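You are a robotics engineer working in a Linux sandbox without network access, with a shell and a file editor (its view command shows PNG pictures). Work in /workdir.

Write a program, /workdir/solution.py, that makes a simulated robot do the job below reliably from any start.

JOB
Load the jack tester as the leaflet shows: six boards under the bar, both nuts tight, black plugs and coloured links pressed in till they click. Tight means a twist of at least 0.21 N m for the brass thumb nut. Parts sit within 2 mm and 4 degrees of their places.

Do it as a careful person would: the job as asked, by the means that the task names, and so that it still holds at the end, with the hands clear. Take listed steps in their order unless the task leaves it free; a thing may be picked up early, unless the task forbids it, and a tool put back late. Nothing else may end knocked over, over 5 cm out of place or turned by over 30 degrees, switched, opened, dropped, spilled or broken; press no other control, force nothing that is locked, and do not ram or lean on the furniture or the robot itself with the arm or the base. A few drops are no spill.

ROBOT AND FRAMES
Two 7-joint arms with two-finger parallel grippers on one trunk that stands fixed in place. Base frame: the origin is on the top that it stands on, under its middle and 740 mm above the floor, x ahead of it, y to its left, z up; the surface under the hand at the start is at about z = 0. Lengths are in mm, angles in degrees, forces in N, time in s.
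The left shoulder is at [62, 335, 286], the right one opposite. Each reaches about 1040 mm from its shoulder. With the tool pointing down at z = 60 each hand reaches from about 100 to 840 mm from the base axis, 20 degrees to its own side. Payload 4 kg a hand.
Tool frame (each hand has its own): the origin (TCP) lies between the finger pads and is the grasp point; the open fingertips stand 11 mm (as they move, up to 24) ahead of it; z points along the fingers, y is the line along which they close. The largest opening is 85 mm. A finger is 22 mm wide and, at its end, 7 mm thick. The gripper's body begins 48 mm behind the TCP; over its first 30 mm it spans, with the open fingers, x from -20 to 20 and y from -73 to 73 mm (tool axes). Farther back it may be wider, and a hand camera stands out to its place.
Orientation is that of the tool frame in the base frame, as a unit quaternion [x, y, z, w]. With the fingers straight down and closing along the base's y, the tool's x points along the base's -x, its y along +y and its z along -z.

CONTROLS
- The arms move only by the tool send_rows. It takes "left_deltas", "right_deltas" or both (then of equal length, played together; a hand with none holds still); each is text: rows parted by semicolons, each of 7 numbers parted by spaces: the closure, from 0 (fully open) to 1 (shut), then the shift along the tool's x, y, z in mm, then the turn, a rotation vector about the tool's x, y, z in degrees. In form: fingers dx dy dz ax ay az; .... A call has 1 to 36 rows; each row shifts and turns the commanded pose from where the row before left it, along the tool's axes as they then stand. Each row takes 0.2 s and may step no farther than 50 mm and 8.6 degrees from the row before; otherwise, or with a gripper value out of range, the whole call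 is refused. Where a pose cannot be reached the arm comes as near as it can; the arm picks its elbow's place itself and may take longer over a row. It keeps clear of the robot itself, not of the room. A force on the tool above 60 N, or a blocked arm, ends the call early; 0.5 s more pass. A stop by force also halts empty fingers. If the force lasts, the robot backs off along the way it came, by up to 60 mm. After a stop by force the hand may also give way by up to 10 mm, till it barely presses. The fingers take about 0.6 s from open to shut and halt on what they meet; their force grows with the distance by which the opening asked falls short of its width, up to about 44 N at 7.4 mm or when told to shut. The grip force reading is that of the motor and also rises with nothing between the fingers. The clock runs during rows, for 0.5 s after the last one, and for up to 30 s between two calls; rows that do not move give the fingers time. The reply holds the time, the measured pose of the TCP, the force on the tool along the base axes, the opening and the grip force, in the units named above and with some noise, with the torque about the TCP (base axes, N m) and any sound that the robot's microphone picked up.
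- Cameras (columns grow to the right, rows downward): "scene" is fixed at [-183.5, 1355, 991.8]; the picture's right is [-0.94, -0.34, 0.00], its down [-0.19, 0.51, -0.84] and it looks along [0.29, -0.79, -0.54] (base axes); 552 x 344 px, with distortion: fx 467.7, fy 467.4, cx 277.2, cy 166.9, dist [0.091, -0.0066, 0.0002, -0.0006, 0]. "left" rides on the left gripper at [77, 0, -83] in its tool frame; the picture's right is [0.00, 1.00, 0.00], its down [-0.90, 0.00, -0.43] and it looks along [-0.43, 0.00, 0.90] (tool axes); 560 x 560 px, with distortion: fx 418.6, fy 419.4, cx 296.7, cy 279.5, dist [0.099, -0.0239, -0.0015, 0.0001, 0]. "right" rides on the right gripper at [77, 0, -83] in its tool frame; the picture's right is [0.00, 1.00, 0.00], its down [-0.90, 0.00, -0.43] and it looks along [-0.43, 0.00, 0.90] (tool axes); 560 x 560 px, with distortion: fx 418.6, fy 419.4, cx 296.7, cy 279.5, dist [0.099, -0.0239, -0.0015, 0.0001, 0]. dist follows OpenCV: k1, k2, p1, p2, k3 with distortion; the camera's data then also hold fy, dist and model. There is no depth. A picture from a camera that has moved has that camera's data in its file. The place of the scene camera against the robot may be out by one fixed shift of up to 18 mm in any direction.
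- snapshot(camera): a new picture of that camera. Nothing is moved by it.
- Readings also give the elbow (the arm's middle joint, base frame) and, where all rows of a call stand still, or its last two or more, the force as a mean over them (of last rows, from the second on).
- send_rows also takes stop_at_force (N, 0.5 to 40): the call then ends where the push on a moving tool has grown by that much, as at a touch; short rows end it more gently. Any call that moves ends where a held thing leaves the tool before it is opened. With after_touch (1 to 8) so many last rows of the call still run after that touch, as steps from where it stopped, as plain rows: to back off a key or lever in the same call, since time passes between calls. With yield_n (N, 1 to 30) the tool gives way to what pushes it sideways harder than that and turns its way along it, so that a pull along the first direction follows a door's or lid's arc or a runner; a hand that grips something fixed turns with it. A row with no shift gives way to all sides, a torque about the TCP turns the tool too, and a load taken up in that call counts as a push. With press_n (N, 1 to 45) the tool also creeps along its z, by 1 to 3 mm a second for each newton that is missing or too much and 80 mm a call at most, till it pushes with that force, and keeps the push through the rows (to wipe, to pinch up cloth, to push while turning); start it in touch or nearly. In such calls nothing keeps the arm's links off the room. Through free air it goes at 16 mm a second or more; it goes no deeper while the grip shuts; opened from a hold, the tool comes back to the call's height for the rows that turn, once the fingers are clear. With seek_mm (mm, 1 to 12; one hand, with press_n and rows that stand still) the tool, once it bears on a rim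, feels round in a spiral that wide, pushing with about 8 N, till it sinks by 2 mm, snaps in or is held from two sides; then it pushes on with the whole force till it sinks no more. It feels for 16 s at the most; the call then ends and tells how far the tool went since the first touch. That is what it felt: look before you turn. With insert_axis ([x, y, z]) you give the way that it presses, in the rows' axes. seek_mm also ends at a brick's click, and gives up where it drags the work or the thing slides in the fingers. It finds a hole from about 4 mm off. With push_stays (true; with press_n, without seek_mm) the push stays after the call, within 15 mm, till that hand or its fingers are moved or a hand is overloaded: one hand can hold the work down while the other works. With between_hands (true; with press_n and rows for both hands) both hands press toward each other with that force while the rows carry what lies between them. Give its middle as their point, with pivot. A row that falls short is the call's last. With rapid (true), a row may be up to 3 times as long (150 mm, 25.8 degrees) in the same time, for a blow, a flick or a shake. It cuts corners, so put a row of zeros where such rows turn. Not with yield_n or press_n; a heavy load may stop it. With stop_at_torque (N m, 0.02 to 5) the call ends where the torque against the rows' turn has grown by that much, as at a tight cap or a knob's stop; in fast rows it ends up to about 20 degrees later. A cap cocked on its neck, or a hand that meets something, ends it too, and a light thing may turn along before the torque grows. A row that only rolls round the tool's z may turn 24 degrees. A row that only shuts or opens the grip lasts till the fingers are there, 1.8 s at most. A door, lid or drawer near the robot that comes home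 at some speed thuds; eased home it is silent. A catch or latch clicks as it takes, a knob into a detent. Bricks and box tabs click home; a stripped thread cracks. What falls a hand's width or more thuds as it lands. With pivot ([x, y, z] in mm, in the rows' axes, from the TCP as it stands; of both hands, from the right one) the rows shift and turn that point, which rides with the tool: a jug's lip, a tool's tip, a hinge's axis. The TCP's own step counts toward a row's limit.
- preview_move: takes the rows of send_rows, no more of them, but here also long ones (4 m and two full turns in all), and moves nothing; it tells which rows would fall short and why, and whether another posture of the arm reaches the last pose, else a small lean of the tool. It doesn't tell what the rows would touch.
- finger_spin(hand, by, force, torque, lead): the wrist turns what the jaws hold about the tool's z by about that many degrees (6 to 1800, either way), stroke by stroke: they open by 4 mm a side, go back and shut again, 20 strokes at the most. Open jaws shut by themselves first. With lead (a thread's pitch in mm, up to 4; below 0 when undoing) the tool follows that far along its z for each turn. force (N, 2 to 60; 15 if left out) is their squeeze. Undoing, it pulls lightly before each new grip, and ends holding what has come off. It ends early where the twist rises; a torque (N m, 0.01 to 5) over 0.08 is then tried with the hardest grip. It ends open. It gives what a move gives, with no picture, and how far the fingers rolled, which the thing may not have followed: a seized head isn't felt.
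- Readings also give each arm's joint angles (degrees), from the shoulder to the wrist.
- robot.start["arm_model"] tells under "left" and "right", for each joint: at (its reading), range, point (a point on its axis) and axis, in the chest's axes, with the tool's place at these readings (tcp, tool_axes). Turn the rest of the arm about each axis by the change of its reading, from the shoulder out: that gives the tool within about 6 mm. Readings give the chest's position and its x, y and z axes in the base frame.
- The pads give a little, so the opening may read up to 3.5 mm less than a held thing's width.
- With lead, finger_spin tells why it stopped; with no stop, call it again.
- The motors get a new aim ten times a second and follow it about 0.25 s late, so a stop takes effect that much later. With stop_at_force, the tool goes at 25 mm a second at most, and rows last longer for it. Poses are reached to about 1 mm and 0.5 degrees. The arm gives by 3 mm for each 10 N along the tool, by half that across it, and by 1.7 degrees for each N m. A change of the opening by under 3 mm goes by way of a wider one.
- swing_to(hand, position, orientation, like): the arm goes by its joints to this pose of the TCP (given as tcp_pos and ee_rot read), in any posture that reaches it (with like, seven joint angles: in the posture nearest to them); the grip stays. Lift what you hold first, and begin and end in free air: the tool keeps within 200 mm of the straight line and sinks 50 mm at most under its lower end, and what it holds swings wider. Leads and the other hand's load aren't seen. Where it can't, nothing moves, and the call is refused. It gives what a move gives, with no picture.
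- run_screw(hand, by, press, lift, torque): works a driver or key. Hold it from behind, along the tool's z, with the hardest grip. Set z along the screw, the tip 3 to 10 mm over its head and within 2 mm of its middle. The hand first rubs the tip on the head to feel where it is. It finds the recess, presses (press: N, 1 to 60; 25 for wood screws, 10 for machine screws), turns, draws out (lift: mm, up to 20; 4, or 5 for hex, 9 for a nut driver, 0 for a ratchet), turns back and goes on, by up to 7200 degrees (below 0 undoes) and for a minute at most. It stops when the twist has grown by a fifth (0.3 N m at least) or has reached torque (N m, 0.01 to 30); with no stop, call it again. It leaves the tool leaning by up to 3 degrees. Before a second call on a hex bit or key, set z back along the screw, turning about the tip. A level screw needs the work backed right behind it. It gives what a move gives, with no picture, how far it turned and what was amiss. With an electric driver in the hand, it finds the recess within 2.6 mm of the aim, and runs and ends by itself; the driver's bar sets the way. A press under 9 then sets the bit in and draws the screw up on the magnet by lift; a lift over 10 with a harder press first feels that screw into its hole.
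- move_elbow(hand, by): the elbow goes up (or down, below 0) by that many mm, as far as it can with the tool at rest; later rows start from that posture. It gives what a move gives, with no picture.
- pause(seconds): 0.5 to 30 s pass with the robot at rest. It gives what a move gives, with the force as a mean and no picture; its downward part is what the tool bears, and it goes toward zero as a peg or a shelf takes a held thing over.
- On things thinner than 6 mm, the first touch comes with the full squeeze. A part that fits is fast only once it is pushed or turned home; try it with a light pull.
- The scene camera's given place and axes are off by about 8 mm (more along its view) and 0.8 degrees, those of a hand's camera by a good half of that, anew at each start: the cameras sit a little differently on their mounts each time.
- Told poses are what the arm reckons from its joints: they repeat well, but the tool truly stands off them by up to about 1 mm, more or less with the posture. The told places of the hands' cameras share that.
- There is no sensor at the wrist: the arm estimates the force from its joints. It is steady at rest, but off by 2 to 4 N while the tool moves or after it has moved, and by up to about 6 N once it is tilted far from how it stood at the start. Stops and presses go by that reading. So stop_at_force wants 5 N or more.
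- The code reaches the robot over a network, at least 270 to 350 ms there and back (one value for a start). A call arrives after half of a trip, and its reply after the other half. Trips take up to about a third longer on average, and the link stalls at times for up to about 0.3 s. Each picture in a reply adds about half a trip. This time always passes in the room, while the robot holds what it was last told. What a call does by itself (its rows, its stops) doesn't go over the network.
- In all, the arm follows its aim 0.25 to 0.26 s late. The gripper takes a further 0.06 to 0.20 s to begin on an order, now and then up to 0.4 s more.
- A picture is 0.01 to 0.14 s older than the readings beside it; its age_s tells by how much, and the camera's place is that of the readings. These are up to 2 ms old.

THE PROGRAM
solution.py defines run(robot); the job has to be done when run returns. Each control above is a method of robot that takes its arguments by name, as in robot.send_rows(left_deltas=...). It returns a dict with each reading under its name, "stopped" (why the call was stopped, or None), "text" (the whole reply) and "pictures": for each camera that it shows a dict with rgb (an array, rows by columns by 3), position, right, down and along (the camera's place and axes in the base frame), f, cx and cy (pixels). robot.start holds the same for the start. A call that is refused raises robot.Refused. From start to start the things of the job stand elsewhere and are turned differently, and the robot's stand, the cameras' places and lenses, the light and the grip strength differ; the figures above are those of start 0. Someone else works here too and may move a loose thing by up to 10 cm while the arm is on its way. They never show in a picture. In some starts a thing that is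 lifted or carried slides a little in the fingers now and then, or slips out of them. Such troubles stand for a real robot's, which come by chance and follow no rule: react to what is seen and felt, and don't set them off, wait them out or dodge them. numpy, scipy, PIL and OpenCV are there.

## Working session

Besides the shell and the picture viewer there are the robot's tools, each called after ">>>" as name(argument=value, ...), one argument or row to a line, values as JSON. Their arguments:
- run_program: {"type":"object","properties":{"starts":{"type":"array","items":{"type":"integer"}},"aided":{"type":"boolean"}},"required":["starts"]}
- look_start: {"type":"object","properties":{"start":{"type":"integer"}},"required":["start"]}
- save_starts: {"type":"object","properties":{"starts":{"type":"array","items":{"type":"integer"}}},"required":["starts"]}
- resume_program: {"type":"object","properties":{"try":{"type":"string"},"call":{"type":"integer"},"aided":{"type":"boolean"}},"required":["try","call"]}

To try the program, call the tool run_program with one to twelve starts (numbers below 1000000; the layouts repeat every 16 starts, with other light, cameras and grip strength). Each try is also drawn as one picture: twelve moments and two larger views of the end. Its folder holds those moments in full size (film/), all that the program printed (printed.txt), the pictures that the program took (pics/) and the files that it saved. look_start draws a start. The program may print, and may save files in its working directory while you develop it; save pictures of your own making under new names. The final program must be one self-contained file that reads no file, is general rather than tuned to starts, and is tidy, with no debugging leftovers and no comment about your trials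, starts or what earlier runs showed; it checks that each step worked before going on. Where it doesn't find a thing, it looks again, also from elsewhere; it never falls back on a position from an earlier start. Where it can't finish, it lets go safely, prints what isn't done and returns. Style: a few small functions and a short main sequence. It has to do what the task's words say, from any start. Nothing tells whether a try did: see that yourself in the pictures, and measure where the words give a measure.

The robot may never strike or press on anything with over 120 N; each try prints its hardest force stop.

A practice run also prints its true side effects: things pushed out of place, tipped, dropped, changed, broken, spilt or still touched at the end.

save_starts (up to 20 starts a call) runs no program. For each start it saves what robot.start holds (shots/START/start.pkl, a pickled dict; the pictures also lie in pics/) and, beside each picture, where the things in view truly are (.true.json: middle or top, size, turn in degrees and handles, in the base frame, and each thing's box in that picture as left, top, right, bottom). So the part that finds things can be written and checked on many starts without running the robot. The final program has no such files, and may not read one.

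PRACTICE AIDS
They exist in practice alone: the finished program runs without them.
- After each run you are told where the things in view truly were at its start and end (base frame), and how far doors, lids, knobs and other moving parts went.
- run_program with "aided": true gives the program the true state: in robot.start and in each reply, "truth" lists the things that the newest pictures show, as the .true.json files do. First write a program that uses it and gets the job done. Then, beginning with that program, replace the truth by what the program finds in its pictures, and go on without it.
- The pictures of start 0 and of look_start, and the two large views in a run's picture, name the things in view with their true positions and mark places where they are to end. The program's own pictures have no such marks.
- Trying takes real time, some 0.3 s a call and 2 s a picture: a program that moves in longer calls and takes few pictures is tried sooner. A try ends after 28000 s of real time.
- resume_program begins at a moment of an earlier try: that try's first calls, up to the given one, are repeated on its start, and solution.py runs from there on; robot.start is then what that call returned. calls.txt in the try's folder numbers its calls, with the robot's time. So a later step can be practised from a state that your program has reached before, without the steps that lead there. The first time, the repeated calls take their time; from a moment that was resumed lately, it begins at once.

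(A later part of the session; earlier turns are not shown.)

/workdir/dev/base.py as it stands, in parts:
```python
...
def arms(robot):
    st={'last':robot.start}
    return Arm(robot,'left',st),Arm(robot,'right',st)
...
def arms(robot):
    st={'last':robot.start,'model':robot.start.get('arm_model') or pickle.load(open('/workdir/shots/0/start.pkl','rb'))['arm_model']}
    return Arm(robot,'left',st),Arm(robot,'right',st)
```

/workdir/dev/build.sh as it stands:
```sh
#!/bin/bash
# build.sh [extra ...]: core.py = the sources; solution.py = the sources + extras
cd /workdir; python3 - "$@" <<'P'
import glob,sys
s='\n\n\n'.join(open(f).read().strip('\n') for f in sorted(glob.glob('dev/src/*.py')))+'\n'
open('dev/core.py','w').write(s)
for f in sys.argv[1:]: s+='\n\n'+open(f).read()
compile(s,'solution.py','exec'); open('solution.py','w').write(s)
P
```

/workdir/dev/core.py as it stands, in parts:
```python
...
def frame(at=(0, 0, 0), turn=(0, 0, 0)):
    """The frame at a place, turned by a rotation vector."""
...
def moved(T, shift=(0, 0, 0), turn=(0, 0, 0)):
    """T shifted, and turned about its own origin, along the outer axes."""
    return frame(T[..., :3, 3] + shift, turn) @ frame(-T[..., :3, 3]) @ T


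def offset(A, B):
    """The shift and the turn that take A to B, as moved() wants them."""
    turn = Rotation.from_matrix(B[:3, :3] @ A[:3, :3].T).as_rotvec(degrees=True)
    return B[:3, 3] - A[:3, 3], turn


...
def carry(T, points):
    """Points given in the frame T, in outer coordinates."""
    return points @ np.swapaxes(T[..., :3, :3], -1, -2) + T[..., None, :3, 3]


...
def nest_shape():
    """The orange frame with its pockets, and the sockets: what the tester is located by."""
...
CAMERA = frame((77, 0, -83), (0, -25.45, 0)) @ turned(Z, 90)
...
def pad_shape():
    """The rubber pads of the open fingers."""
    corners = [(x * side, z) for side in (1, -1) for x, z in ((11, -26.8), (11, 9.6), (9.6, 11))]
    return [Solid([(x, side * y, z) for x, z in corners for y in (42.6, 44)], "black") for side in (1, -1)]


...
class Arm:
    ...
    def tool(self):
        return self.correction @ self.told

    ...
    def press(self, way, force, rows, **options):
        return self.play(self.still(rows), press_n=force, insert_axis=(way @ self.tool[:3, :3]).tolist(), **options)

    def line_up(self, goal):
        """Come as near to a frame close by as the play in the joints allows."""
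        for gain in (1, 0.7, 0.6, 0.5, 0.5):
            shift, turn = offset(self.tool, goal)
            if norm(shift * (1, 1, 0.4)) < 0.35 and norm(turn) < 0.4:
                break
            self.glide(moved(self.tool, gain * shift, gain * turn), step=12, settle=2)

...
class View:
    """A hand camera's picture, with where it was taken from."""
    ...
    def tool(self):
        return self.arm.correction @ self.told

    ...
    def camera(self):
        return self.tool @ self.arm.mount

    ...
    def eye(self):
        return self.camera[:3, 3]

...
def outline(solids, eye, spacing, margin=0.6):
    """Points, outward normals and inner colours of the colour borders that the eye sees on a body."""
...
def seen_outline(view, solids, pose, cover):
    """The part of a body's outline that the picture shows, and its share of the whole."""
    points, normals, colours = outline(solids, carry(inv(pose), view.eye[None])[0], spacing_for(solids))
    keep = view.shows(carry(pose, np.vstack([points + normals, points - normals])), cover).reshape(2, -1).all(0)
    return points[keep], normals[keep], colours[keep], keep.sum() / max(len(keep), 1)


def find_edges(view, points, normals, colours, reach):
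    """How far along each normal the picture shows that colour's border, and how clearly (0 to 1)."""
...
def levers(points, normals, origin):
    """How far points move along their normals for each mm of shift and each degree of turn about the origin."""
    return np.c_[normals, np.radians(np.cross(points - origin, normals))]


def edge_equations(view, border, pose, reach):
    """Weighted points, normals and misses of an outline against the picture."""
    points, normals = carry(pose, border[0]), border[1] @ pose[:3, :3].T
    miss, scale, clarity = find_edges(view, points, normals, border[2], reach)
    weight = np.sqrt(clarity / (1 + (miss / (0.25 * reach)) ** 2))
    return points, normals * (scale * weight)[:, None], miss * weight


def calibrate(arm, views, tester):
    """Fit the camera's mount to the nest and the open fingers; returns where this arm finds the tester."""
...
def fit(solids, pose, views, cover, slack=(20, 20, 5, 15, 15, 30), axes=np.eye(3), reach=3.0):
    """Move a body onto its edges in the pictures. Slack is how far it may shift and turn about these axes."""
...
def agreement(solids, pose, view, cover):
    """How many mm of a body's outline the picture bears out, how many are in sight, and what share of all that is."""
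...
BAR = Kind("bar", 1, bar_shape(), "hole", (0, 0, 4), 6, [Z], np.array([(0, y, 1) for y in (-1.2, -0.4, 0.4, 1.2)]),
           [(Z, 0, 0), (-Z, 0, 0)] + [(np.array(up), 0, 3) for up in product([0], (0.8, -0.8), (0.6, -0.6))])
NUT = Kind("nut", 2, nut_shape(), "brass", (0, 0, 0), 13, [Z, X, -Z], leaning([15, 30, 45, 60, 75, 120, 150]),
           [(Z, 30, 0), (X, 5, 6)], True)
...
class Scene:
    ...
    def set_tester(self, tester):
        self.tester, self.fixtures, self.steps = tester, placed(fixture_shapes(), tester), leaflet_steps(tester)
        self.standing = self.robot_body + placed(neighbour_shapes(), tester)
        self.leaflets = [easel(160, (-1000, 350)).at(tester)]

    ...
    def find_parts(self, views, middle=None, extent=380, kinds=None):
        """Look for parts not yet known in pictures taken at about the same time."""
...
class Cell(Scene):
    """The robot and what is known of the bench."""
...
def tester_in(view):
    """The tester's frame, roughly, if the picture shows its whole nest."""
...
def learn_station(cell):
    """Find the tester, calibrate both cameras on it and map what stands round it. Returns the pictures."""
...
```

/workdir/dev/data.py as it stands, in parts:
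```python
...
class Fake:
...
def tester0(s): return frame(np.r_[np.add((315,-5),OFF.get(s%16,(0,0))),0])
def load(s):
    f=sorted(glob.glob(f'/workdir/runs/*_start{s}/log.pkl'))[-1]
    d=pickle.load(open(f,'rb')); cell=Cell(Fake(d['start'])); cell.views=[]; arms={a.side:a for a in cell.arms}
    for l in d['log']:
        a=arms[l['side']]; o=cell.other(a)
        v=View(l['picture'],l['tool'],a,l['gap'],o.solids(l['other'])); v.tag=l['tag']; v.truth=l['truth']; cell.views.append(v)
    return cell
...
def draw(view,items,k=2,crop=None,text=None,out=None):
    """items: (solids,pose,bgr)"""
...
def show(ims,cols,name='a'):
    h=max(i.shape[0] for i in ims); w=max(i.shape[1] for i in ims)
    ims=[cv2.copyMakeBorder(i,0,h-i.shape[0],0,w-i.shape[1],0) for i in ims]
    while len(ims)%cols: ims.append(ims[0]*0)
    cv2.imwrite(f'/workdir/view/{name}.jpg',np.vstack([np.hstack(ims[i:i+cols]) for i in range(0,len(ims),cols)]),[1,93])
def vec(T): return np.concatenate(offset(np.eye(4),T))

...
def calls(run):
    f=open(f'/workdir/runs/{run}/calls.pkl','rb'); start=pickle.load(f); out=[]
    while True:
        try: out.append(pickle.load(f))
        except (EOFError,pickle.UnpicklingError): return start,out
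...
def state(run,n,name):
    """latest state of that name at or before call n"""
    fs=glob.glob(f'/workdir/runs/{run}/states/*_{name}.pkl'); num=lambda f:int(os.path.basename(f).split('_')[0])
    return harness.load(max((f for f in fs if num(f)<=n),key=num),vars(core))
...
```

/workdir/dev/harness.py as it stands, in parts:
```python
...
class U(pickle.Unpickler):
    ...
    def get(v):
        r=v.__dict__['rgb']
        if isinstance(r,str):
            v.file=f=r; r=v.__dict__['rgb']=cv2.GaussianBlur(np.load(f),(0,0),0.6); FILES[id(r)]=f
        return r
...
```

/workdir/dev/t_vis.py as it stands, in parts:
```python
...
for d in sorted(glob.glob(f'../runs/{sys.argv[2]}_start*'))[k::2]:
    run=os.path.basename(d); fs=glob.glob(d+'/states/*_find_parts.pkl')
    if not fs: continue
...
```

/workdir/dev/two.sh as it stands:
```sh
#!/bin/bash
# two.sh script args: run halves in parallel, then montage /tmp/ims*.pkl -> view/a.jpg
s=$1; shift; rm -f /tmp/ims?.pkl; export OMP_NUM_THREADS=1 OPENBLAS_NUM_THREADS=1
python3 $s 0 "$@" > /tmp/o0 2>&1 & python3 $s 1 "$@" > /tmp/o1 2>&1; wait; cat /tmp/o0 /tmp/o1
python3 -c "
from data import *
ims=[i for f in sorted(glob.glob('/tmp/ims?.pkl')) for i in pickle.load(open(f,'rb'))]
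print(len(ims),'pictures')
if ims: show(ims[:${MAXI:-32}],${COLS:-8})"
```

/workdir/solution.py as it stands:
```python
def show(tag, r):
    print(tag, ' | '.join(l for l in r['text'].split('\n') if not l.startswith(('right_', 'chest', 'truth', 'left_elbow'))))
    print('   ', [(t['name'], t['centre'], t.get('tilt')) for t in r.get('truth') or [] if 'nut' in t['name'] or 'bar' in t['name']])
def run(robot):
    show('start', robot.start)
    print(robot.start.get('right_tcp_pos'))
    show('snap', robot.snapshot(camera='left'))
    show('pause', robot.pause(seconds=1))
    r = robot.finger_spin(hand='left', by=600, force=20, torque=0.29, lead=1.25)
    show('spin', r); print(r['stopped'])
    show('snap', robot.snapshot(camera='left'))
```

```bash
cd /workdir/dev; ./build.sh; cat >> data.py <<'E'
import json
def from_pics(run,upto=10**6):
    """cell and views (with .n = call number) rebuilt from a clean run's pictures"""
    start=pickle.load(open('/workdir/shots/0/start.pkl','rb')); cell=Cell(Fake(start)); arms={a.side:a for a in cell.arms}
    snaps=[int(l.split()[0]) for l in open(f'/workdir/runs/{run}/calls.txt') if 'snapshot' in l]
    fs=[f for f in sorted(glob.glob(f'/workdir/runs/{run}/pics/*.json'),key=lambda f:int(os.path.basename(f).split('_')[0])) if 'true' not in f][3:]
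    views=[]
    for f,n in zip(fs,snaps):
        if n>upto: break
        p=json.load(open(f)); p['rgb']=cv2.imread(f[:-5]+'.png')[:,:,::-1].copy()
        R=np.array([p['right'],p['down'],p['along']]).T@CAMERA[:3,:3].T
        v=View(p,frame(np.array(p['position'])-R@CAMERA[:3,3]),arms[f[:-5].split('_')[-1]],85,[]); v.n=n; views.append(v)
    return cell,views
E
cat > /tmp/t5.py <<'E'
import sys; sys.path.insert(0,'/workdir/dev')
from data import *
cell,views=from_pics('024_start158',370); print([(v.n,v.arm.side) for v in views[:9]])
g=tester_in(views[0]); print(vec(g)); ims=[]
for arm in cell.arms:
    vs=[v for v in views[1:] if v.arm is arm][:3]
    for shift in (0 * Y, -9 * Y, 9 * Y, -7 * X, 7 * X):
        arm.mount=CAMERA; T=calibrate(arm,vs,moved(g,shift))
        b,l,_=np.sum([agreement(nest_shape(),T,v,[]) for v in vs],0)
        bb=outline(pad_shape(),arm.mount[:3,3],1); v=vs[0]; m,sc,cl=find_edges(v,carry(v.tool,bb[0]),bb[1]@v.tool[:3,:3].T,bb[2],3)
        print(arm.side,vec(T),vec(inv(CAMERA)@arm.mount),round(b/l,2),'pads',(np.abs(m[cl>.5])<1).mean().round(2),(cl>.5).mean().round(2))
        if not shift.any() and arm.side=='left': ims+=[draw(w,[(pad_shape(),w.tool,(0,255,255)),(nest_shape(),T,(0,255,0))],2,None,'',560) for w in vs]
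show(ims,3)
E
python3 /tmp/t5.py
```

```text
[(2, 'right'), (4, 'left'), (8, 'left'), (10, 'left'), (16, 'right'), (18, 'right'), (20, 'right'), (22, 'right'), (24, 'right')]
[315.2  492.74   0.     0.     0.    -0.17]
left [314.46 495.51   0.43   0.     0.     0.57] [ 4.92  2.86 -2.31  0.4   0.07  0.16] 0.85 pads 0.89 0.93
left [314.46 495.5    0.42   0.     0.     0.57] [ 4.92  2.86 -2.31  0.4   0.07  0.16] 0.84 pads 0.89 0.93
left [314.46 495.51   0.42   0.     0.     0.57] [ 4.92  2.86 -2.31  0.41  0.07  0.16] 0.85 pads 0.89 0.93
left [314.46 495.51   0.42   0.     0.     0.57] [ 4.92  2.86 -2.31  0.4   0.07  0.16] 0.85 pads 0.89 0.93
left [314.46 495.51   0.42   0.     0.     0.57] [ 4.91  2.86 -2.31  0.41  0.07  0.16] 0.85 pads 0.89 0.93
right [315.14 494.13   0.18   0.    -0.     0.07] [ 2.29 -2.06  4.69 -0.09  0.01 -0.29] 0.96 pads 0.93 0.81
right [315.14 494.12   0.18   0.    -0.     0.08] [ 2.28 -2.07  4.69 -0.1   0.01 -0.29] 0.96 pads 0.93 0.81
right [315.14 494.12   0.18   0.    -0.     0.08] [ 2.28 -2.07  4.69 -0.1   0.01 -0.29] 0.96 pads 0.93 0.81
right [315.14 494.13   0.18   0.    -0.     0.08] [ 2.28 -2.07  4.69 -0.1   0.01 -0.29] 0.96 pads 0.93 0.81
right [315.14 494.12   0.18   0.    -0.     0.08] [ 2.28 -2.07  4.69 -0.1   0.01 -0.29] 0.96 pads 0.93 0.81
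```

View /workdir/view/a.jpg

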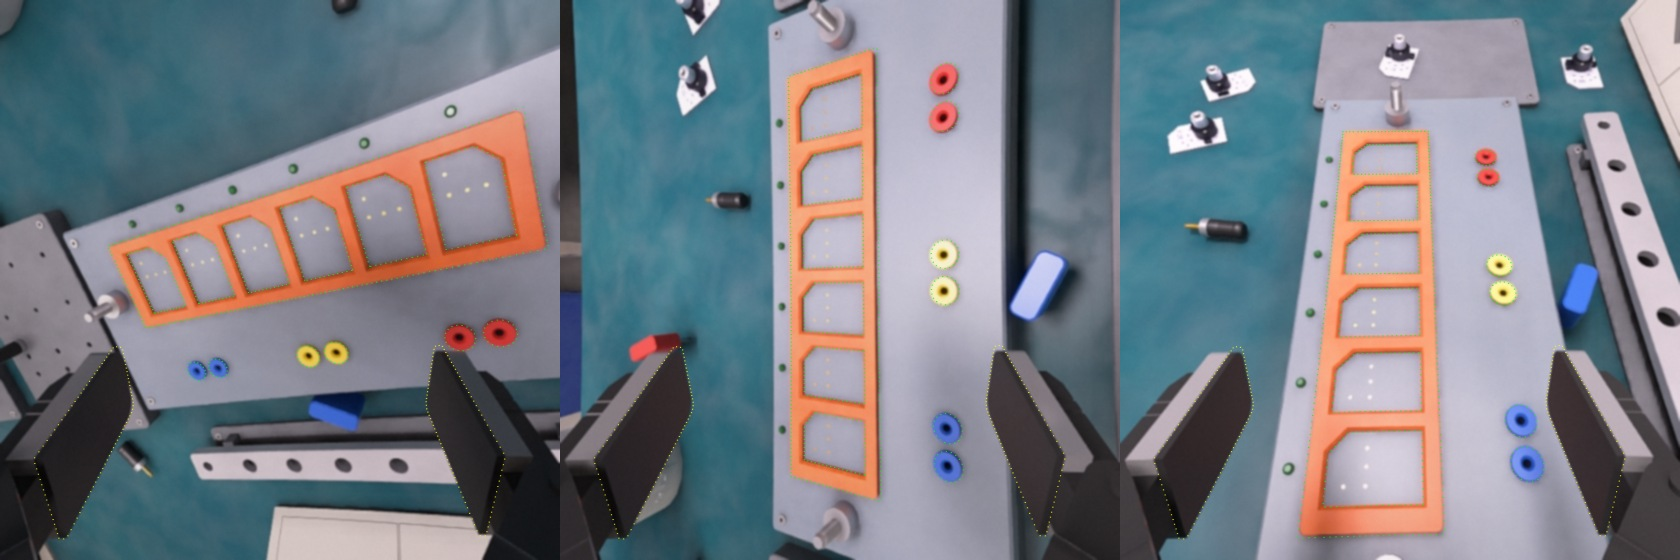

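```bash
cd /workdir/dev; cat > /tmp/t5.py <<'E'
import sys; sys.path.insert(0,'/workdir/dev')
from data import *
cell,views=from_pics('024_start158',1000); g=tester0(158); cell.set_tester(g)
for arm in cell.arms:
    vs=[v for v in views[1:] if v.arm is arm][:3]; arm.correction=g@inv(calibrate(arm,vs,g))
V={v.n:v for v in views}; ims=[]
print([(v.n,v.arm.side[0]) for v in views if 290<v.n<460])
for spin in (370,454,606,690,832,958):
    a,b=[v for v in views if v.n<spin][-2:]
    P=a.tool@frame(20.5*Z,180*X)
    print(spin,a.n,a.arm.side,a.tool[:3,3])
    ims+=[draw(v,[(NUT.shape,P,(0,255,0))],3,(P[:3,3],36),f'{v.n}',260) for v in (a,b)]
show(ims,4)
E
python3 /tmp/t5.py
```

```text
[(296, 'l'), (299, 'r'), (309, 'l'), (310, 'r'), (312, 'r'), (314, 'l'), (316, 'l'), (318, 'r'), (322, 'r'), (342, 'r'), (344, 'r'), (362, 'l'), (365, 'r'), (375, 'l'), (377, 'l'), (379, 'l'), (381, 'l'), (383, 'l'), (385, 'l'), (406, 'l'), (408, 'l'), (427, 'l'), (429, 'l'), (442, 'l'), (445, 'r')]
370 362 left [296.58 635.85 115.35]
454 442 left [297.29 636.52 114.79]
606 596 left [296.88 352.86 115.53]
690 680 left [296.77 352.73 115.6 ]
832 823 left [297.15 352.27 115.  ]
958 947 left [297.4  352.39 115.22]
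```

View /workdir/view/a.jpg

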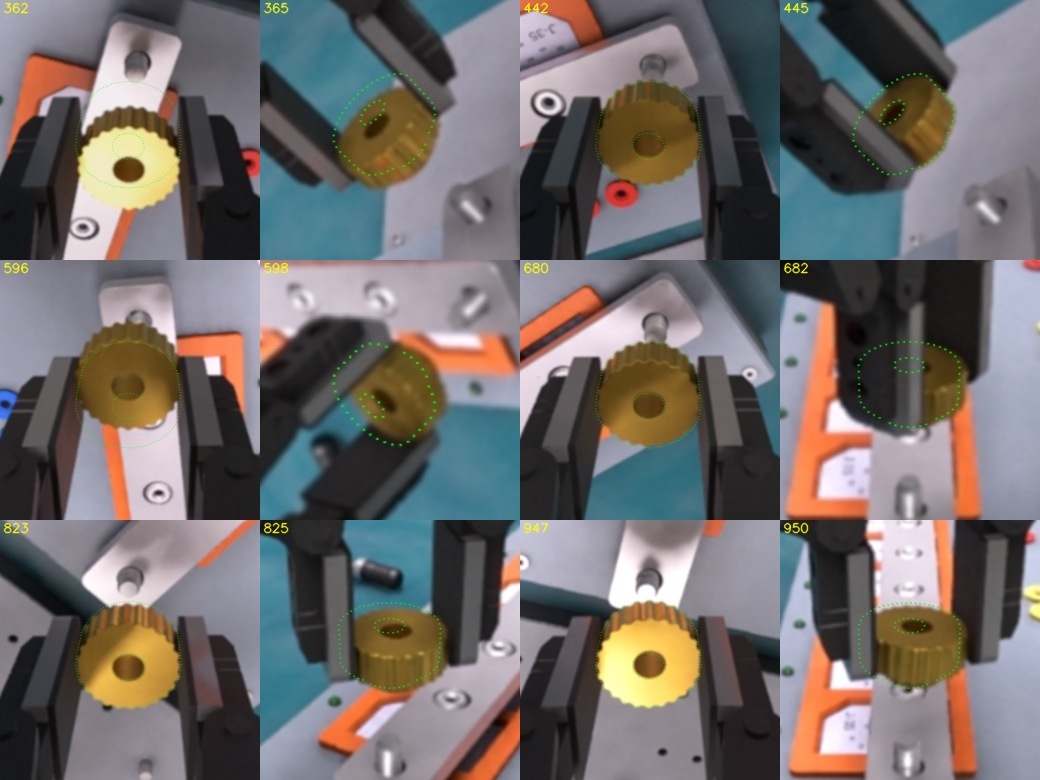

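```bash
cd /workdir; sed -n 676,692p runs/024_start158/calls.txt | tr '\n' ';'; cat > solution.py <<'E'
def show(tag, r):
    print(tag, ' | '.join(l for l in r['text'].split('\n') if not l.startswith(('right_', 'chest', 'truth', 'left_elbow'))))
    print('   ', [(t['name'], t['centre'], t.get('tilt')) for t in r.get('truth') or [] if 'nut' in t['name'] or 'bar' in t['name']])
def run(robot):
    show('start', robot.start)
    show('snap', robot.snapshot(camera='left'))
    r = robot.finger_spin(hand='left', by=600, force=20, torque=0.29, lead=1.25)
    show('spin', r); print(r['stopped'])
    show('snap', robot.snapshot(camera='left'))
E
```

```text
676 1693.7 s send_rows;677 1695.2 s send_rows;678 1697.7 s swing_to;679 1699.4 s swing_to;680 1699.7 s snapshot;681 1707.9 s swing_to;682 1708.2 s snapshot;683 1712.8 s swing_to;684 1714.4 s send_rows;685 1715.8 s send_rows;686 1717.2 s send_rows;687 1718.6 s send_rows;688 1720.0 s send_rows;689 1722.0 s send_rows;690 1746.1 s finger_spin;691 1747.3 s send_rows;692 1749.3 s send_rows;
```

>>> resume_program(
  try="024_start158",
  call=689,
  aided=true,
)

```text
start 158: the program ran to its end; ended at 1747 s after 3 calls; force stops 0; side effects: none; picture: runs/026_start158/film.png
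truly, at the start (base frame, mm): jack board middle [172.0, 901.0, 9.0], turned 77.0 degrees; jack board middle [127.0, 660.0, 9.0], turned -70.0 degrees; jack board middle [438.0, 887.0, 9.0], turned -175.0 degrees; jack board middle [141.0, 725.0, 9.0], turned 116.0 degrees; jack board middle [464.0, 734.0, 9.0], turned -1.0 degrees; jack board middle [295.0, 750.0, 15.0], turned -14.0 degrees; clamp bar middle [455.0, 495.0, 21.0], turned -90.0 degrees; brass thumb nut middle [209.0, 219.0, 11.0], turned -16.0 degrees; brass thumb nut middle [267.0, 159.0, 8.0], turned -113.0 degrees; black test plug middle [165.0, 559.0, 7.0], turned 84.0 degrees; black test plug middle [462.0, 251.0, 7.0], turned -62.0 degrees; black test plug middle [382.0, 318.0, 7.0], turned 97.0 degrees; black test plug middle [443.0, 122.0, 7.0], turned -63.0 degrees; black test plug middle [320.0, 197.0, 25.0], turned -100.0 degrees; red link plug middle [105.0, 439.0, 20.0], turned -158.0 degrees; yellow link plug middle [128.0, 251.0, 20.0], turned -103.0 degrees
truly, at the end (base frame, mm): jack board middle [289.0, 395.0, 45.0], turned -90.0 degrees; jack board middle [289.0, 555.0, 45.0], turned -90.0 degrees; jack board middle [289.0, 435.0, 45.0], turned -90.0 degrees; jack board middle [289.0, 515.0, 45.0], turned -90.0 degrees; jack board middle [289.0, 595.0, 45.0], turned -90.0 degrees; jack board middle [289.0, 475.0, 45.0], turned -90.0 degrees; clamp bar middle [298.0, 495.0, 50.0], turned -90.0 degrees; brass thumb nut middle [297.0, 637.0, 62.0], turned 42.0 degrees; brass thumb nut middle [341.0, 368.0, 44.0], turned 75.0 degrees; black test plug middle [165.0, 559.0, 7.0], turned 84.0 degrees; black test plug middle [462.0, 251.0, 7.0], turned -62.0 degrees; black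 test plug middle [382.0, 318.0, 7.0], turned 97.0 degrees; black test plug middle [443.0, 122.0, 7.0], turned -63.0 degrees; black test plug middle [320.0, 197.0, 25.0], turned -100.0 degrees; red link plug middle [105.0, 439.0, 20.0], turned -158.0 degrees; yellow link plug middle [128.0, 251.0, 20.0], turned -103.0 degrees
start time: 1722.0 | left_tcp_pos: [299.7, 353.6, 93.8] | left_ee_rot: [0.958, -0.287, -0.001, 0.001] | left_force: [-1.4, -0.1, 0.3] | left_torque: [0.16, -0.17, -0.09] | left_finger_gap: 27.6 | left_grasp_force: 28.1 | left_joint angles: [-6.1, 15.8, -0.2, 140.4, 0.2, 24.0, 39.1] | left joints allow a turn about the tool's z of: [240.0, -320.0] | stopped in row 5 (left hand): the force on the tool changed by as much as was asked; the commanded pose now lies on the row's line, as far along as the tool got
    [('clamp bar', [298.0, 495.0, 50.0], 0), ('brass thumb nut', [297.0, 637.0, 62.0], 0), ('brass thumb nut', [300.0, 354.0, 72.0], 0)]
snap taken
    [('clamp bar', [298.0, 495.0, 50.0], 0), ('brass thumb nut', [297.0, 637.0, 62.0], 0), ('brass thumb nut', [300.0, 354.0, 72.0], 0)]
spin time: 1746.5 | left_tcp_pos: [299.2, 355.3, 89.4] | left_ee_rot: [0.802, -0.598, 0.002, -0.002] | left_force: [-0.3, 2.1, -0.1] | left_mean force: [-0.2, 2.23, -0.32] | left_torque: [-0.31, 0.04, -0.15] | left_finger_gap: 0.0 | left_grasp_force: 22.4 | left_joint angles: [-48.6, 26.8, -54.9, 139.8, 44.7, 31.7, 30.3] | fingers rolled: 220.0 | strokes: 2 | stopped: the grip shut on nothing
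    [('clamp bar', [298.0, 495.0, 50.0], 0), ('brass thumb nut', [297.0, 637.0, 62.0], 0), ('brass thumb nut', [341.0, 368.0, 44.0], 180)]
the grip shut on nothing
snap taken
    [('clamp bar', [298.0, 495.0, 50.0], 0), ('brass thumb nut', [297.0, 637.0, 62.0], 0), ('brass thumb nut', [341.0, 368.0, 44.0], 180)]
```

```bash
cd /workdir/dev; cat x_log.py; cat limit; cat > x_cal.py <<'E'


def run(robot):
    cell = Cell(robot)
    views = learn_station(cell)
    for arm in cell.arms:
        print(arm.side, np.concatenate(offset(np.eye(4), inv(arm.correction) @ cell.tester)).round(2), np.concatenate(offset(np.eye(4), inv(CAMERA) @ arm.mount)).round(2))
    cell.find_parts(views[::-1], kinds=[BAR])
E
./build.sh dev/x_cal.py dev/x_log.py; cat > /tmp/t6.py <<'E'
import sys; sys.path.insert(0,'/workdir/dev')
from data import *
for d in sorted(glob.glob('../runs/023_*')+glob.glob('../runs/017_*')):
    run=os.path.basename(d); fs=glob.glob(d+'/states/*_fill.pkl')
    if not fs: continue
    n=min(int(os.path.basename(f).split('_')[0]) for f in fs); cell=state(run,n,'fill')[0]; s=int(run[9:])
    print(s,s%16,*[np.concatenate(offset(tester0(s),inv(a.correction)@cell.tester))[[0,1,2,5]] for a in cell.arms])
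E
python3 /tmp/t6.py
```

```text
import pickle as _pk, time as _tm, sys as _sys
_sys.path.insert(0, '/workdir/dev')
import harness as _h
_run = run
def run(robot): _h.main(globals(), _run, robot)
5400
32 0 [-0.17  0.05 -0.12  0.06] [ 0.21 -0.08  0.57  0.06]
34 2 [-0.07  0.53 -0.25  0.04] [0.17 0.46 0.11 0.08]
35 3 [ 0.13  0.36 -0.11  0.01] [ 0.13  0.32  0.17 -0.  ]
36 4 [0.89 0.66 0.64 0.08] [0.18 0.55 0.36 0.06]
38 6 [ 0.11  0.73 -0.03  0.03] [ 0.34  0.56  0.14 -0.12]
39 7 [ 0.18 -0.01 -0.32  0.01] [ 1.42 -0.15 -0.32 -0.06]
40 8 [ 0.68  0.32 -0.62  0.12] [-0.49  0.41  0.15  0.06]
41 9 [ 0.28 -0.29 -0.46 -0.09] [ 0.35  0.55 -0.73  0.09]
42 10 [-0.    0.04 -0.31 -0.05] [-0.31  0.56 -0.51  0.06]
43 11 [ 0.04 -0.06  0.05 -0.  ] [ 0.1  -0.17  0.54  0.04]
62 14 [-0.3  -0.04  0.29 -0.01] [ 0.77 -0.62 -0.41  0.08]
103 7 [0.34 0.22 0.01 0.05] [ 0.14 -0.16  0.37  0.09]
104 8 [-0.22 -0.51  0.09  0.15] [0.25 0.56 0.1  0.21]
105 9 [0.05 0.25 0.02 0.16] [-0.26  0.17 -0.58  0.08]
106 10 [ 0.54 -0.09 -0.23  0.06] [ 0.13  0.09 -0.37  0.08]
117 5 [-0.14  0.89 -0.21  0.02] [-0.03  0.11  0.01  0.02]
118 6 [ 0.01 -0.06  0.27  0.06] [0.05 0.21 0.16 0.08]
123 11 [-0.7   0.59 -0.    0.38] [ 0.31  0.28 -0.03  0.02]
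124 12 [-0.45 -0.13 -0.44  0.04] [-0.29  0.94  0.11  0.13]
126 14 [-0.56 -0.78  0.15  0.08] [-0.63 -0.2   0.15  0.15]
127 15 [ 0.04 -0.21 -0.02 -0.17] [-0.15  0.16  0.02  0.01]
139 11 [-0.18 -0.37 -0.29  0.12] [0.23 0.77 0.31 0.08]
140 12 [ 0.67  0.64 -0.33  0.14] [0.12 0.61 0.02 0.19]
```

>>> run_program(
  starts=[158],
  aided=true,
)

```text
start 158: the program ran to its end; ended at 54 s after 20 calls; force stops 0; side effects: none; picture: runs/027_start158/film.png
truly, at the start (base frame, mm): jack board middle [172.0, 901.0, 9.0], turned 77.0 degrees; jack board middle [127.0, 660.0, 9.0], turned -70.0 degrees; jack board middle [438.0, 887.0, 9.0], turned -175.0 degrees; jack board middle [141.0, 725.0, 9.0], turned 116.0 degrees; jack board middle [464.0, 734.0, 9.0], turned -1.0 degrees; jack board middle [295.0, 750.0, 15.0], turned -14.0 degrees; clamp bar middle [455.0, 495.0, 21.0], turned -90.0 degrees; brass thumb nut middle [209.0, 219.0, 11.0], turned -16.0 degrees; brass thumb nut middle [267.0, 159.0, 8.0], turned -113.0 degrees; black test plug middle [165.0, 559.0, 7.0], turned 84.0 degrees; black test plug middle [462.0, 251.0, 7.0], turned -62.0 degrees; black test plug middle [382.0, 318.0, 7.0], turned 97.0 degrees; black test plug middle [443.0, 122.0, 7.0], turned -63.0 degrees; black test plug middle [320.0, 197.0, 25.0], turned -100.0 degrees; red link plug middle [105.0, 439.0, 20.0], turned -158.0 degrees; yellow link plug middle [128.0, 251.0, 20.0], turned -103.0 degrees
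truly, at the end (base frame, mm): jack board middle [172.0, 901.0, 9.0], turned 77.0 degrees; jack board middle [127.0, 660.0, 9.0], turned -70.0 degrees; jack board middle [438.0, 887.0, 9.0], turned -175.0 degrees; jack board middle [141.0, 725.0, 9.0], turned 116.0 degrees; jack board middle [464.0, 734.0, 9.0], turned -1.0 degrees; jack board middle [295.0, 750.0, 15.0], turned -14.0 degrees; clamp bar middle [455.0, 495.0, 21.0], turned -90.0 degrees; brass thumb nut middle [209.0, 219.0, 11.0], turned -16.0 degrees; brass thumb nut middle [267.0, 159.0, 8.0], turned -113.0 degrees; black test plug middle [165.0, 559.0, 7.0], turned 84.0 degrees; black test plug middle [462.0, 251.0, 7.0], turned -62.0 degrees; black test plug middle [443.0, 122.0, 7.0], turned -63.0 degrees; black test plug middle [320.0, 197.0, 25.0], turned -100.0 degrees; red link plug middle [105.0, 439.0, 20.0], turned -158.0 degrees; yellow link plug middle [128.0, 251.0, 20.0], turned -103.0 degrees; blue link plug middle [404.0, 488.0, 20.0], turned 63.0 degrees
real 32 s, cpu 6 s
```

```bash
cd /workdir/dev; cut -c1-150 ../runs/027_start158/trace.txt
```

```text
1 [0+1.0] swing r  t=2.7 p=[264.9,251.4,385.6] F=[-0.3,-0.6,0.5] gap=85.2/0.0 q=[57,28,-1,64,-27,72,102] 
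2 [1+0.9] snaps r
3 [2+1.2] swing l  t=6.2 p=[303.0,543.8,171.1] F=[-0.8,-1.7,-1.0] gap=85.2/0.0 q=[-49,27,-2,103,-5,70,-112] 
4 [3+1.0] snaps l
5 [4+1.5] swing r  t=10.8 p=[511.2,-347.4,342.0] F=[0.1,0.1,-0.1] gap=85.2/0.0 q=[-11,12,1,88,-14,71,102] 
6 [6+1.4] swing r  t=14.7 p=[108.9,-600.6,293.9] F=[0.9,-0.5,1.5] gap=85.2/0.1 q=[-76,-3,4,112,0,71,102] 
7 [7+1.5] swing l  t=17.9 p=[370.5,459.5,158.8] F=[0.3,2.5,-1.0] gap=85.2/0.1 q=[2,34,2,103,26,74,-97] 
8 [9+0.9] snaps l
9 [10+1.5] swing l  t=22.6 p=[304.8,398.1,142.2] F=[0.6,1.3,-0.4] gap=85.2/0.1 q=[56,38,25,133,39,52,-157] 
10 [11+1.0] snaps l
11 [13+1.5] swing l  t=27.4 p=[227.9,512.5,175.7] F=[0.4,0.2,0.0] gap=85.2/0.1 q=[-12,17,12,123,20,62,-154] 
12 [14+1.3] swing l  t=31.3 p=[108.7,601.1,294.2] F=[-0.3,0.0,-1.7] gap=85.2/0.1 q=[-76,-3,4,112,0,71,-150] 
13 [15+1.9] swing r  t=36.2 p=[617.1,-343.0,332.9] F=[0.6,-1.8,0.2] gap=85.2/0.0 q=[-7,23,1,75,-13,67,100] 
14 [17+1.4] swing r  t=40.3 p=[301.3,420.5,329.8] F=[-1.0,-0.9,0.9] gap=85.2/0.0 q=[62,49,-3,39,-24,63,99] 
15 [19+1.0] swing r  t=42.4 p=[301.5,419.4,160.3] F=[-0.5,-0.8,1.1] gap=85.2/0.1 q=[62,55,-3,60,-35,40,116] 
16 [20+0.8] snaps r
17 [21+2.1] swing r  t=49.2 p=[345.9,431.7,160.2] F=[-0.3,-0.5,0.3] gap=85.2/0.0 q=[59,61,-1,46,-36,51,11] 
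18 [23+1.0] snaps r
19 [24+1.4] swing r  t=53.8 p=[335.4,394.4,132.9] F=[-0.6,-1.9,1.1] gap=85.2/0.0 q=[60,53,0,74,-60,27,-36] 
20 [25+1.9] snaps r
      # PRINT left [315.  494.8   1.1  -0.    0.    0.4] [ 6.4  1.8 -3.5  0.1 -0.2  0.4]
      # PRINT right [315.  494.9   0.1   0.   -0.    0.1] [ 2.2 -2.1  4.7 -0.1  0.1 -0.3]
```

```bash
cd /workdir/dev; grep -h -A1 "# lower" ../runs/0{15,17,23}_*/trace.txt | grep -B1 finge | grep lower | tr -d '[]' | awk '{print $6}' | sort -n | tr '\n' ' '; cat > x_exp.py <<'E'


def run(robot):
    cell = Cell(robot); arm = cell.arms[0]; arm.fingers = 1.0
    def nut(tag):
        r = robot.snapshot(camera='left')
        print(tag, arm.tool[:3, 3].round(1), [(t['centre'], t.get('tilt')) for t in r['truth'] if 'nut' in t['name'] and t['centre'][1] < 500])
    def seek():
        r = arm.press(-Z, 10, 2, seek_mm=4); print('   ', r['stopped'], r['text'].split('\n')[-2:])
    nut('start'); seek(); nut('seek')
    home = arm.tool.copy(); home[:3, 3] = (297, 353, 97)
    for d in ((0, 0), (0, 1.5), (-2, 0), (0, -2.5), (-2.5, 2.5), (1, -1), (5, 0)):
        r = arm.shift(8 * Z, step=2, stop_at_force=12)
        nut('lifted ' + str(bool(r['stopped'])))
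        if r['stopped']:
            break
        arm.line_up(moved(home, (*d, 0)))
        arm.shift(-14 * Z, step=1.5, settle=2, stop_at_force=6)
        nut(f'lower {d}'); seek(); nut('seek')
E
./build.sh dev/x_exp.py dev/x_log.py
```

```text
6.8 7.2 7.3 7.3 7.4 7.4 7.5 7.5 7.6 7.6 7.7 7.7 7.7 7.8 7.8 7.8 7.8 7.8 7.8 7.8 7.8 7.8 7.8 7.8 7.8 7.8 7.8 7.8 7.9 7.9 7.9 7.9 7.9 7.9 7.9 7.9 7.9 8. 8. 8. 8. 8. 8.1 8.1 8.1 8.1 8.2 8.2 8.2 8.2 8.2 8.3 8.3 8.3 8.3 8.4 8.4 8.5 8.5 8.5 8.5 8.6 8.7 9.8 10. 10.2 
```

>>> resume_program(
  try="024_start158",
  call=689,
  aided=true,
)

```text
start 158: the program ran to its end; ended at 1769 s after 27 calls; force stops 0; side effects: tester nut1 is still touched; picture: runs/028_start158/film.png
truly, at the start (base frame, mm): jack board middle [172.0, 901.0, 9.0], turned 77.0 degrees; jack board middle [127.0, 660.0, 9.0], turned -70.0 degrees; jack board middle [438.0, 887.0, 9.0], turned -175.0 degrees; jack board middle [141.0, 725.0, 9.0], turned 116.0 degrees; jack board middle [464.0, 734.0, 9.0], turned -1.0 degrees; jack board middle [295.0, 750.0, 15.0], turned -14.0 degrees; clamp bar middle [455.0, 495.0, 21.0], turned -90.0 degrees; brass thumb nut middle [209.0, 219.0, 11.0], turned -16.0 degrees; brass thumb nut middle [267.0, 159.0, 8.0], turned -113.0 degrees; black test plug middle [165.0, 559.0, 7.0], turned 84.0 degrees; black test plug middle [462.0, 251.0, 7.0], turned -62.0 degrees; black test plug middle [382.0, 318.0, 7.0], turned 97.0 degrees; black test plug middle [443.0, 122.0, 7.0], turned -63.0 degrees; black test plug middle [320.0, 197.0, 25.0], turned -100.0 degrees; red link plug middle [105.0, 439.0, 20.0], turned -158.0 degrees; yellow link plug middle [128.0, 251.0, 20.0], turned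 -103.0 degrees
truly, at the end (base frame, mm): jack board middle [289.0, 395.0, 45.0], turned -90.0 degrees; jack board middle [289.0, 555.0, 45.0], turned -90.0 degrees; jack board middle [289.0, 435.0, 45.0], turned -90.0 degrees; jack board middle [289.0, 515.0, 45.0], turned -90.0 degrees; jack board middle [289.0, 595.0, 45.0], turned -90.0 degrees; jack board middle [289.0, 475.0, 45.0], turned -90.0 degrees; clamp bar middle [298.0, 495.0, 50.0], turned -90.0 degrees; brass thumb nut middle [297.0, 637.0, 62.0], turned 42.0 degrees; brass thumb nut middle [297.0, 353.0, 69.0], turned -24.0 degrees; black test plug middle [165.0, 559.0, 7.0], turned 84.0 degrees; black test plug middle [462.0, 251.0, 7.0], turned -62.0 degrees; black test plug middle [382.0, 318.0, 7.0], turned 97.0 degrees; black test plug middle [443.0, 122.0, 7.0], turned -63.0 degrees; black test plug middle [320.0, 197.0, 25.0], turned -100.0 degrees; red link plug middle [105.0, 439.0, 20.0], turned -158.0 degrees; yellow link plug middle [128.0, 251.0, 20.0], turned -103.0 degrees
real 39 s, cpu 0 s
```

```bash
cd /workdir; grep -E "PRINT|seek_mm|Error" runs/028_start158/trace.txt | sed -E "s/'insert_axis[^]]*\]//" | cut -c1-330
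```

```text
      # PRINT start [299.7 353.6  93.8] [([300.0, 354.0, 72.0], 0)]
2 [1+5.4] send_ l n=2 {'press_n': 10,,'seek_mm': 4} t=1729.1 p=[295.9,353.4,91.0] F=[-0.2,3.0,-0.5] gap=27.6/28.3 q=[-7,16,-1,141,0,23,39] the left tool went since the first touch: [-3.8,-0.4,-2.6] | stopped in row 2 (left hand): it sank and bears again,or is held from two sides; the commanded pose is now the measured one
      # PRINT     stopped in row 2 (left hand): it sank and bears again, or is held from two sides; the commanded pose is now the measured one ['chest axes: [[1.0, 0.0, 0.0], [0.0, 1.0, 0.0], [0.0, 0.0, 1.0]]', 'stopped in row 2 (left hand): it sank and bears again, or is held from two sides; the commanded pose is now the measur
      # PRINT seek [295.9 353.4  91. ] [([297.0, 353.0, 69.0], 0)]
      # PRINT lifted False [295.8 353.   99.3] [([297.0, 353.0, 77.0], 0)]
      # PRINT lower (0, 0) [296.5 352.9  91.4] [([297.0, 353.0, 69.0], 0)]
13 [17+4.4] send_ l n=2 {'press_n': 10,,'seek_mm': 4} t=1747.5 p=[296.6,352.7,91.2] F=[-1.0,0.9,-0.4] gap=27.6/28.1 q=[-6,16,0,141,1,23,38] the left tool went since the first touch: [0.1,-0.1,-0.2] | stopped in row 2 (left hand): it sank and bears again,or is held from two sides; the commanded pose is now the measured one
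      # PRINT     stopped in row 2 (left hand): it sank and bears again, or is held from two sides; the commanded pose is now the measured one ['chest axes: [[1.0, 0.0, 0.0], [0.0, 1.0, 0.0], [0.0, 0.0, 1.0]]', 'stopped in row 2 (left hand): it sank and bears again, or is held from two sides; the commanded pose is now the measur
      # PRINT seek [296.6 352.7  91.2] [([297.0, 353.0, 69.0], 0)]
      # PRINT lifted False [296.3 352.5  99. ] [([297.0, 353.0, 77.0], 0)]
      # PRINT lower (0, 1.5) [295.8 353.5  92.5] [([297.0, 353.0, 69.0], 0)]
24 [31+5.0] send_ l n=2 {'press_n': 10,,'seek_mm': 4} t=1766.5 p=[295.9,353.3,92.0] F=[-0.5,1.2,0.2] gap=27.6/28.1 q=[-6,16,0,141,1,23,38] the left tool went since the first touch: [0.1,-0.3,-0.4] | stopped in row 2 (left hand): it sank and bears again,or is held from two sides; the commanded pose is now the measured one
      # PRINT     stopped in row 2 (left hand): it sank and bears again, or is held from two sides; the commanded pose is now the measured one ['chest axes: [[1.0, 0.0, 0.0], [0.0, 1.0, 0.0], [0.0, 0.0, 1.0]]', 'stopped in row 2 (left hand): it sank and bears again, or is held from two sides; the commanded pose is now the measur
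      # PRINT seek [295.9 353.3  92. ] [([297.0, 353.0, 69.0], 0)]
      # PRINT lifted True [295.9 353.3  92.1] [([297.0, 353.0, 69.0], 0)]
```

```bash
cd /workdir/dev; ./build.sh; cat > t_cal3.py <<'E'
from data import *
cv2.setNumThreads(1)
def cal(arm, views, tester, play, pad_trust):
    nest, pads, start, slips = nest_shape(), pad_shape(), tester, np.zeros((len(views), 2, 3))
    for reach in (30, 30, 20, 12, 8, 6, 5, 5, 3, 3, 2, 2):
        slack = np.r_[30, 30, 0.01 if reach > 3 else 1, 0.03, 0.03, 5, 4, 4, 6, 0.4, 0.4, 0.4, len(views) * ([0.4*play]*3+[0.08*play]*3)]
        rows = [np.diag(1 / slack)]
        misses = [np.concatenate(offset(tester, start) + offset(np.eye(4), inv(arm.mount) @ CAMERA) + (-slips.ravel(),)) / slack]
        for (n,view), on_bench in product(enumerate(views), (1, 0) if reach < 6 else (1,)):
            border = seen_outline(view, nest, tester, []) if on_bench else outline(pads, arm.mount[:3, 3], 1)
            points, normals, miss = edge_equations(view, border, moved(tester,*slips[n]) if on_bench else view.tool, reach)
            local = carry(inv(view.camera), points), normals @ view.camera[:3, :3]
            trust = 0.25 if on_bench else pad_trust
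            L=on_bench * levers(points, normals, tester[:3, 3])
            rows.append(trust * np.c_[L, -levers(*local, 0), np.kron(np.eye(len(views))[n], L)])
            misses.append(trust * miss)
        step = np.linalg.lstsq(np.vstack(rows), np.concatenate(misses), rcond=None)[0].reshape(-1,2,3)
        tester, arm.mount, slips = moved(tester, *step[0]), arm.mount @ frame(*step[1]), slips+step[2:]
    return tester,slips
R={}
for d in sorted(glob.glob('../runs/023_*')+glob.glob('../runs/017_*')+glob.glob('../runs/027_*'))[int(sys.argv[1])::2]:
    run=os.path.basename(d); fs=glob.glob(d+'/states/*_find_parts.pkl')
    if not fs: continue
    n=min(int(os.path.basename(f).split('_')[0]) for f in fs); cell,views=state(run,n,'find_parts')[:2]; s=int(run[9:]); views=views[::-1]
    for arm in cell.arms:
        vs=[v for v in views[:6] if v.arm is arm]; arm.correction=np.eye(4)
        for cfg in eval(sys.argv[2]):
            arm.mount=CAMERA; T,sl=cal(arm,vs,moved(tester0(s),(2,-2,0)),*cfg)
            e=[vec(inv(tester0(s))@fit(nest_shape(),T,[v],[],(9,9,.01,.01,.01,2),reach=3))[[0,1,5]] for v in views[6:] if v.arm is arm and seen_outline(v,nest_shape(),T,[])[3]>.4]
            R.setdefault(cfg,[]).append((s,arm.side,np.concatenate(offset(tester0(s),T))[[0,1,2,5]],vec(inv(CAMERA)@arm.mount),e,sl))
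pickle.dump(R,open(f'/tmp/cal{sys.argv[1]}.pkl','wb'))
E
cat > /tmp/t7.py <<'E'
import pickle,numpy as np
np.set_printoptions(precision=2,suppress=True,linewidth=200)
A,B=[pickle.load(open(f'/tmp/cal{k}.pkl','rb')) for k in (0,1)]
for c in A:
    r=A[c]+B[c]; T=np.array([x[2] for x in r]); e=np.vstack([x[4] for x in r if x[4]])
    print(c,'tester mean',T.mean(0),'sd',T.std(0),'max',abs(T).max(0),'| later views rms',np.sqrt((e**2).mean(0)),'max',abs(e).max(0),'| slips',np.array([x[5] for x in r]).std((0,1)).ravel())
    for x in r:
        if (x[0],x[1]) in ((158,'left'),(123,'left'),(127,'left')): print('     ',x[:2],x[2],x[3])
E
time ./two.sh t_cal3.py "[(0.001,1),(0.1,1),(0.3,1),(1,1)]"; python3 /tmp/t7.py
```

```text
0 pictures
(0.001, 1) tester mean [ 0.08  0.17 -0.01  0.07] sd [0.39 0.39 0.35 0.1 ] max [1.41 0.93 1.12 0.41] | later views rms [0.81 0.67 0.09] max [2.96 3.46 0.37] | slips [0. 0. 0. 0. 0. 0.]
      (127, 'left') [ 0.04 -0.21 -0.03 -0.16] [ 5.21  6.12  1.15 -0.2   0.23 -0.51]
      (123, 'left') [-0.7   0.58 -0.    0.37] [-1.39 -2.38 -6.59 -0.21 -0.1  -0.01]
      (158, 'left') [-0.02 -0.18  1.12  0.41] [ 6.48  1.83 -3.54  0.12 -0.21  0.4 ]
(0.1, 1) tester mean [ 0.08  0.17 -0.01  0.07] sd [0.39 0.39 0.34 0.1 ] max [1.41 0.93 1.12 0.42] | later views rms [0.79 0.67 0.09] max [2.4  3.48 0.39] | slips [0. 0. 0. 0. 0. 0.]
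      (127, 'left') [ 0.04 -0.21 -0.02 -0.16] [ 5.21  6.12  1.15 -0.2   0.23 -0.51]
      (123, 'left') [-0.69  0.58 -0.    0.37] [-1.4  -2.38 -6.59 -0.21 -0.1  -0.02]
      (158, 'left') [-0.02 -0.18  1.12  0.42] [ 6.47  1.82 -3.53  0.12 -0.21  0.38]
(0.3, 1) tester mean [ 0.08  0.17 -0.01  0.07] sd [0.39 0.39 0.34 0.1 ] max [1.38 0.94 1.1  0.48] | later views rms [0.85 0.66 0.09] max [3.73 3.34 0.21] | slips [0.02 0.02 0.01 0.   0.   0.  ]
      (127, 'left') [ 0.03 -0.24 -0.05 -0.16] [ 5.21  6.12  1.15 -0.2   0.23 -0.51]
      (123, 'left') [-0.67  0.56 -0.02  0.38] [-1.39 -2.38 -6.59 -0.21 -0.11 -0.01]
      (158, 'left') [-0.04 -0.15  1.1   0.48] [ 6.34  1.8  -3.49  0.12 -0.18  0.32]
(1, 1) tester mean [ 0.09  0.17 -0.03  0.08] sd [0.38 0.38 0.26 0.13] max [1.25 0.88 0.59 0.73] | later views rms [0.77 0.63 0.09] max [2.83 3.51 0.38] | slips [0.13 0.15 0.07 0.   0.   0.01]
      (127, 'left') [ 0.06 -0.37 -0.04 -0.16] [ 5.2   6.12  1.15 -0.2   0.24 -0.51]
      (123, 'left') [-0.65  0.42 -0.03  0.38] [-1.31 -2.4  -6.58 -0.23 -0.15 -0.01]
      (158, 'left') [-0.27 -0.03  0.59  0.73] [ 4.72  2.5  -2.31  0.3   0.14 -0.02]
real	0m39.206s
user	1m4.548s
sys	0m10.366s
```

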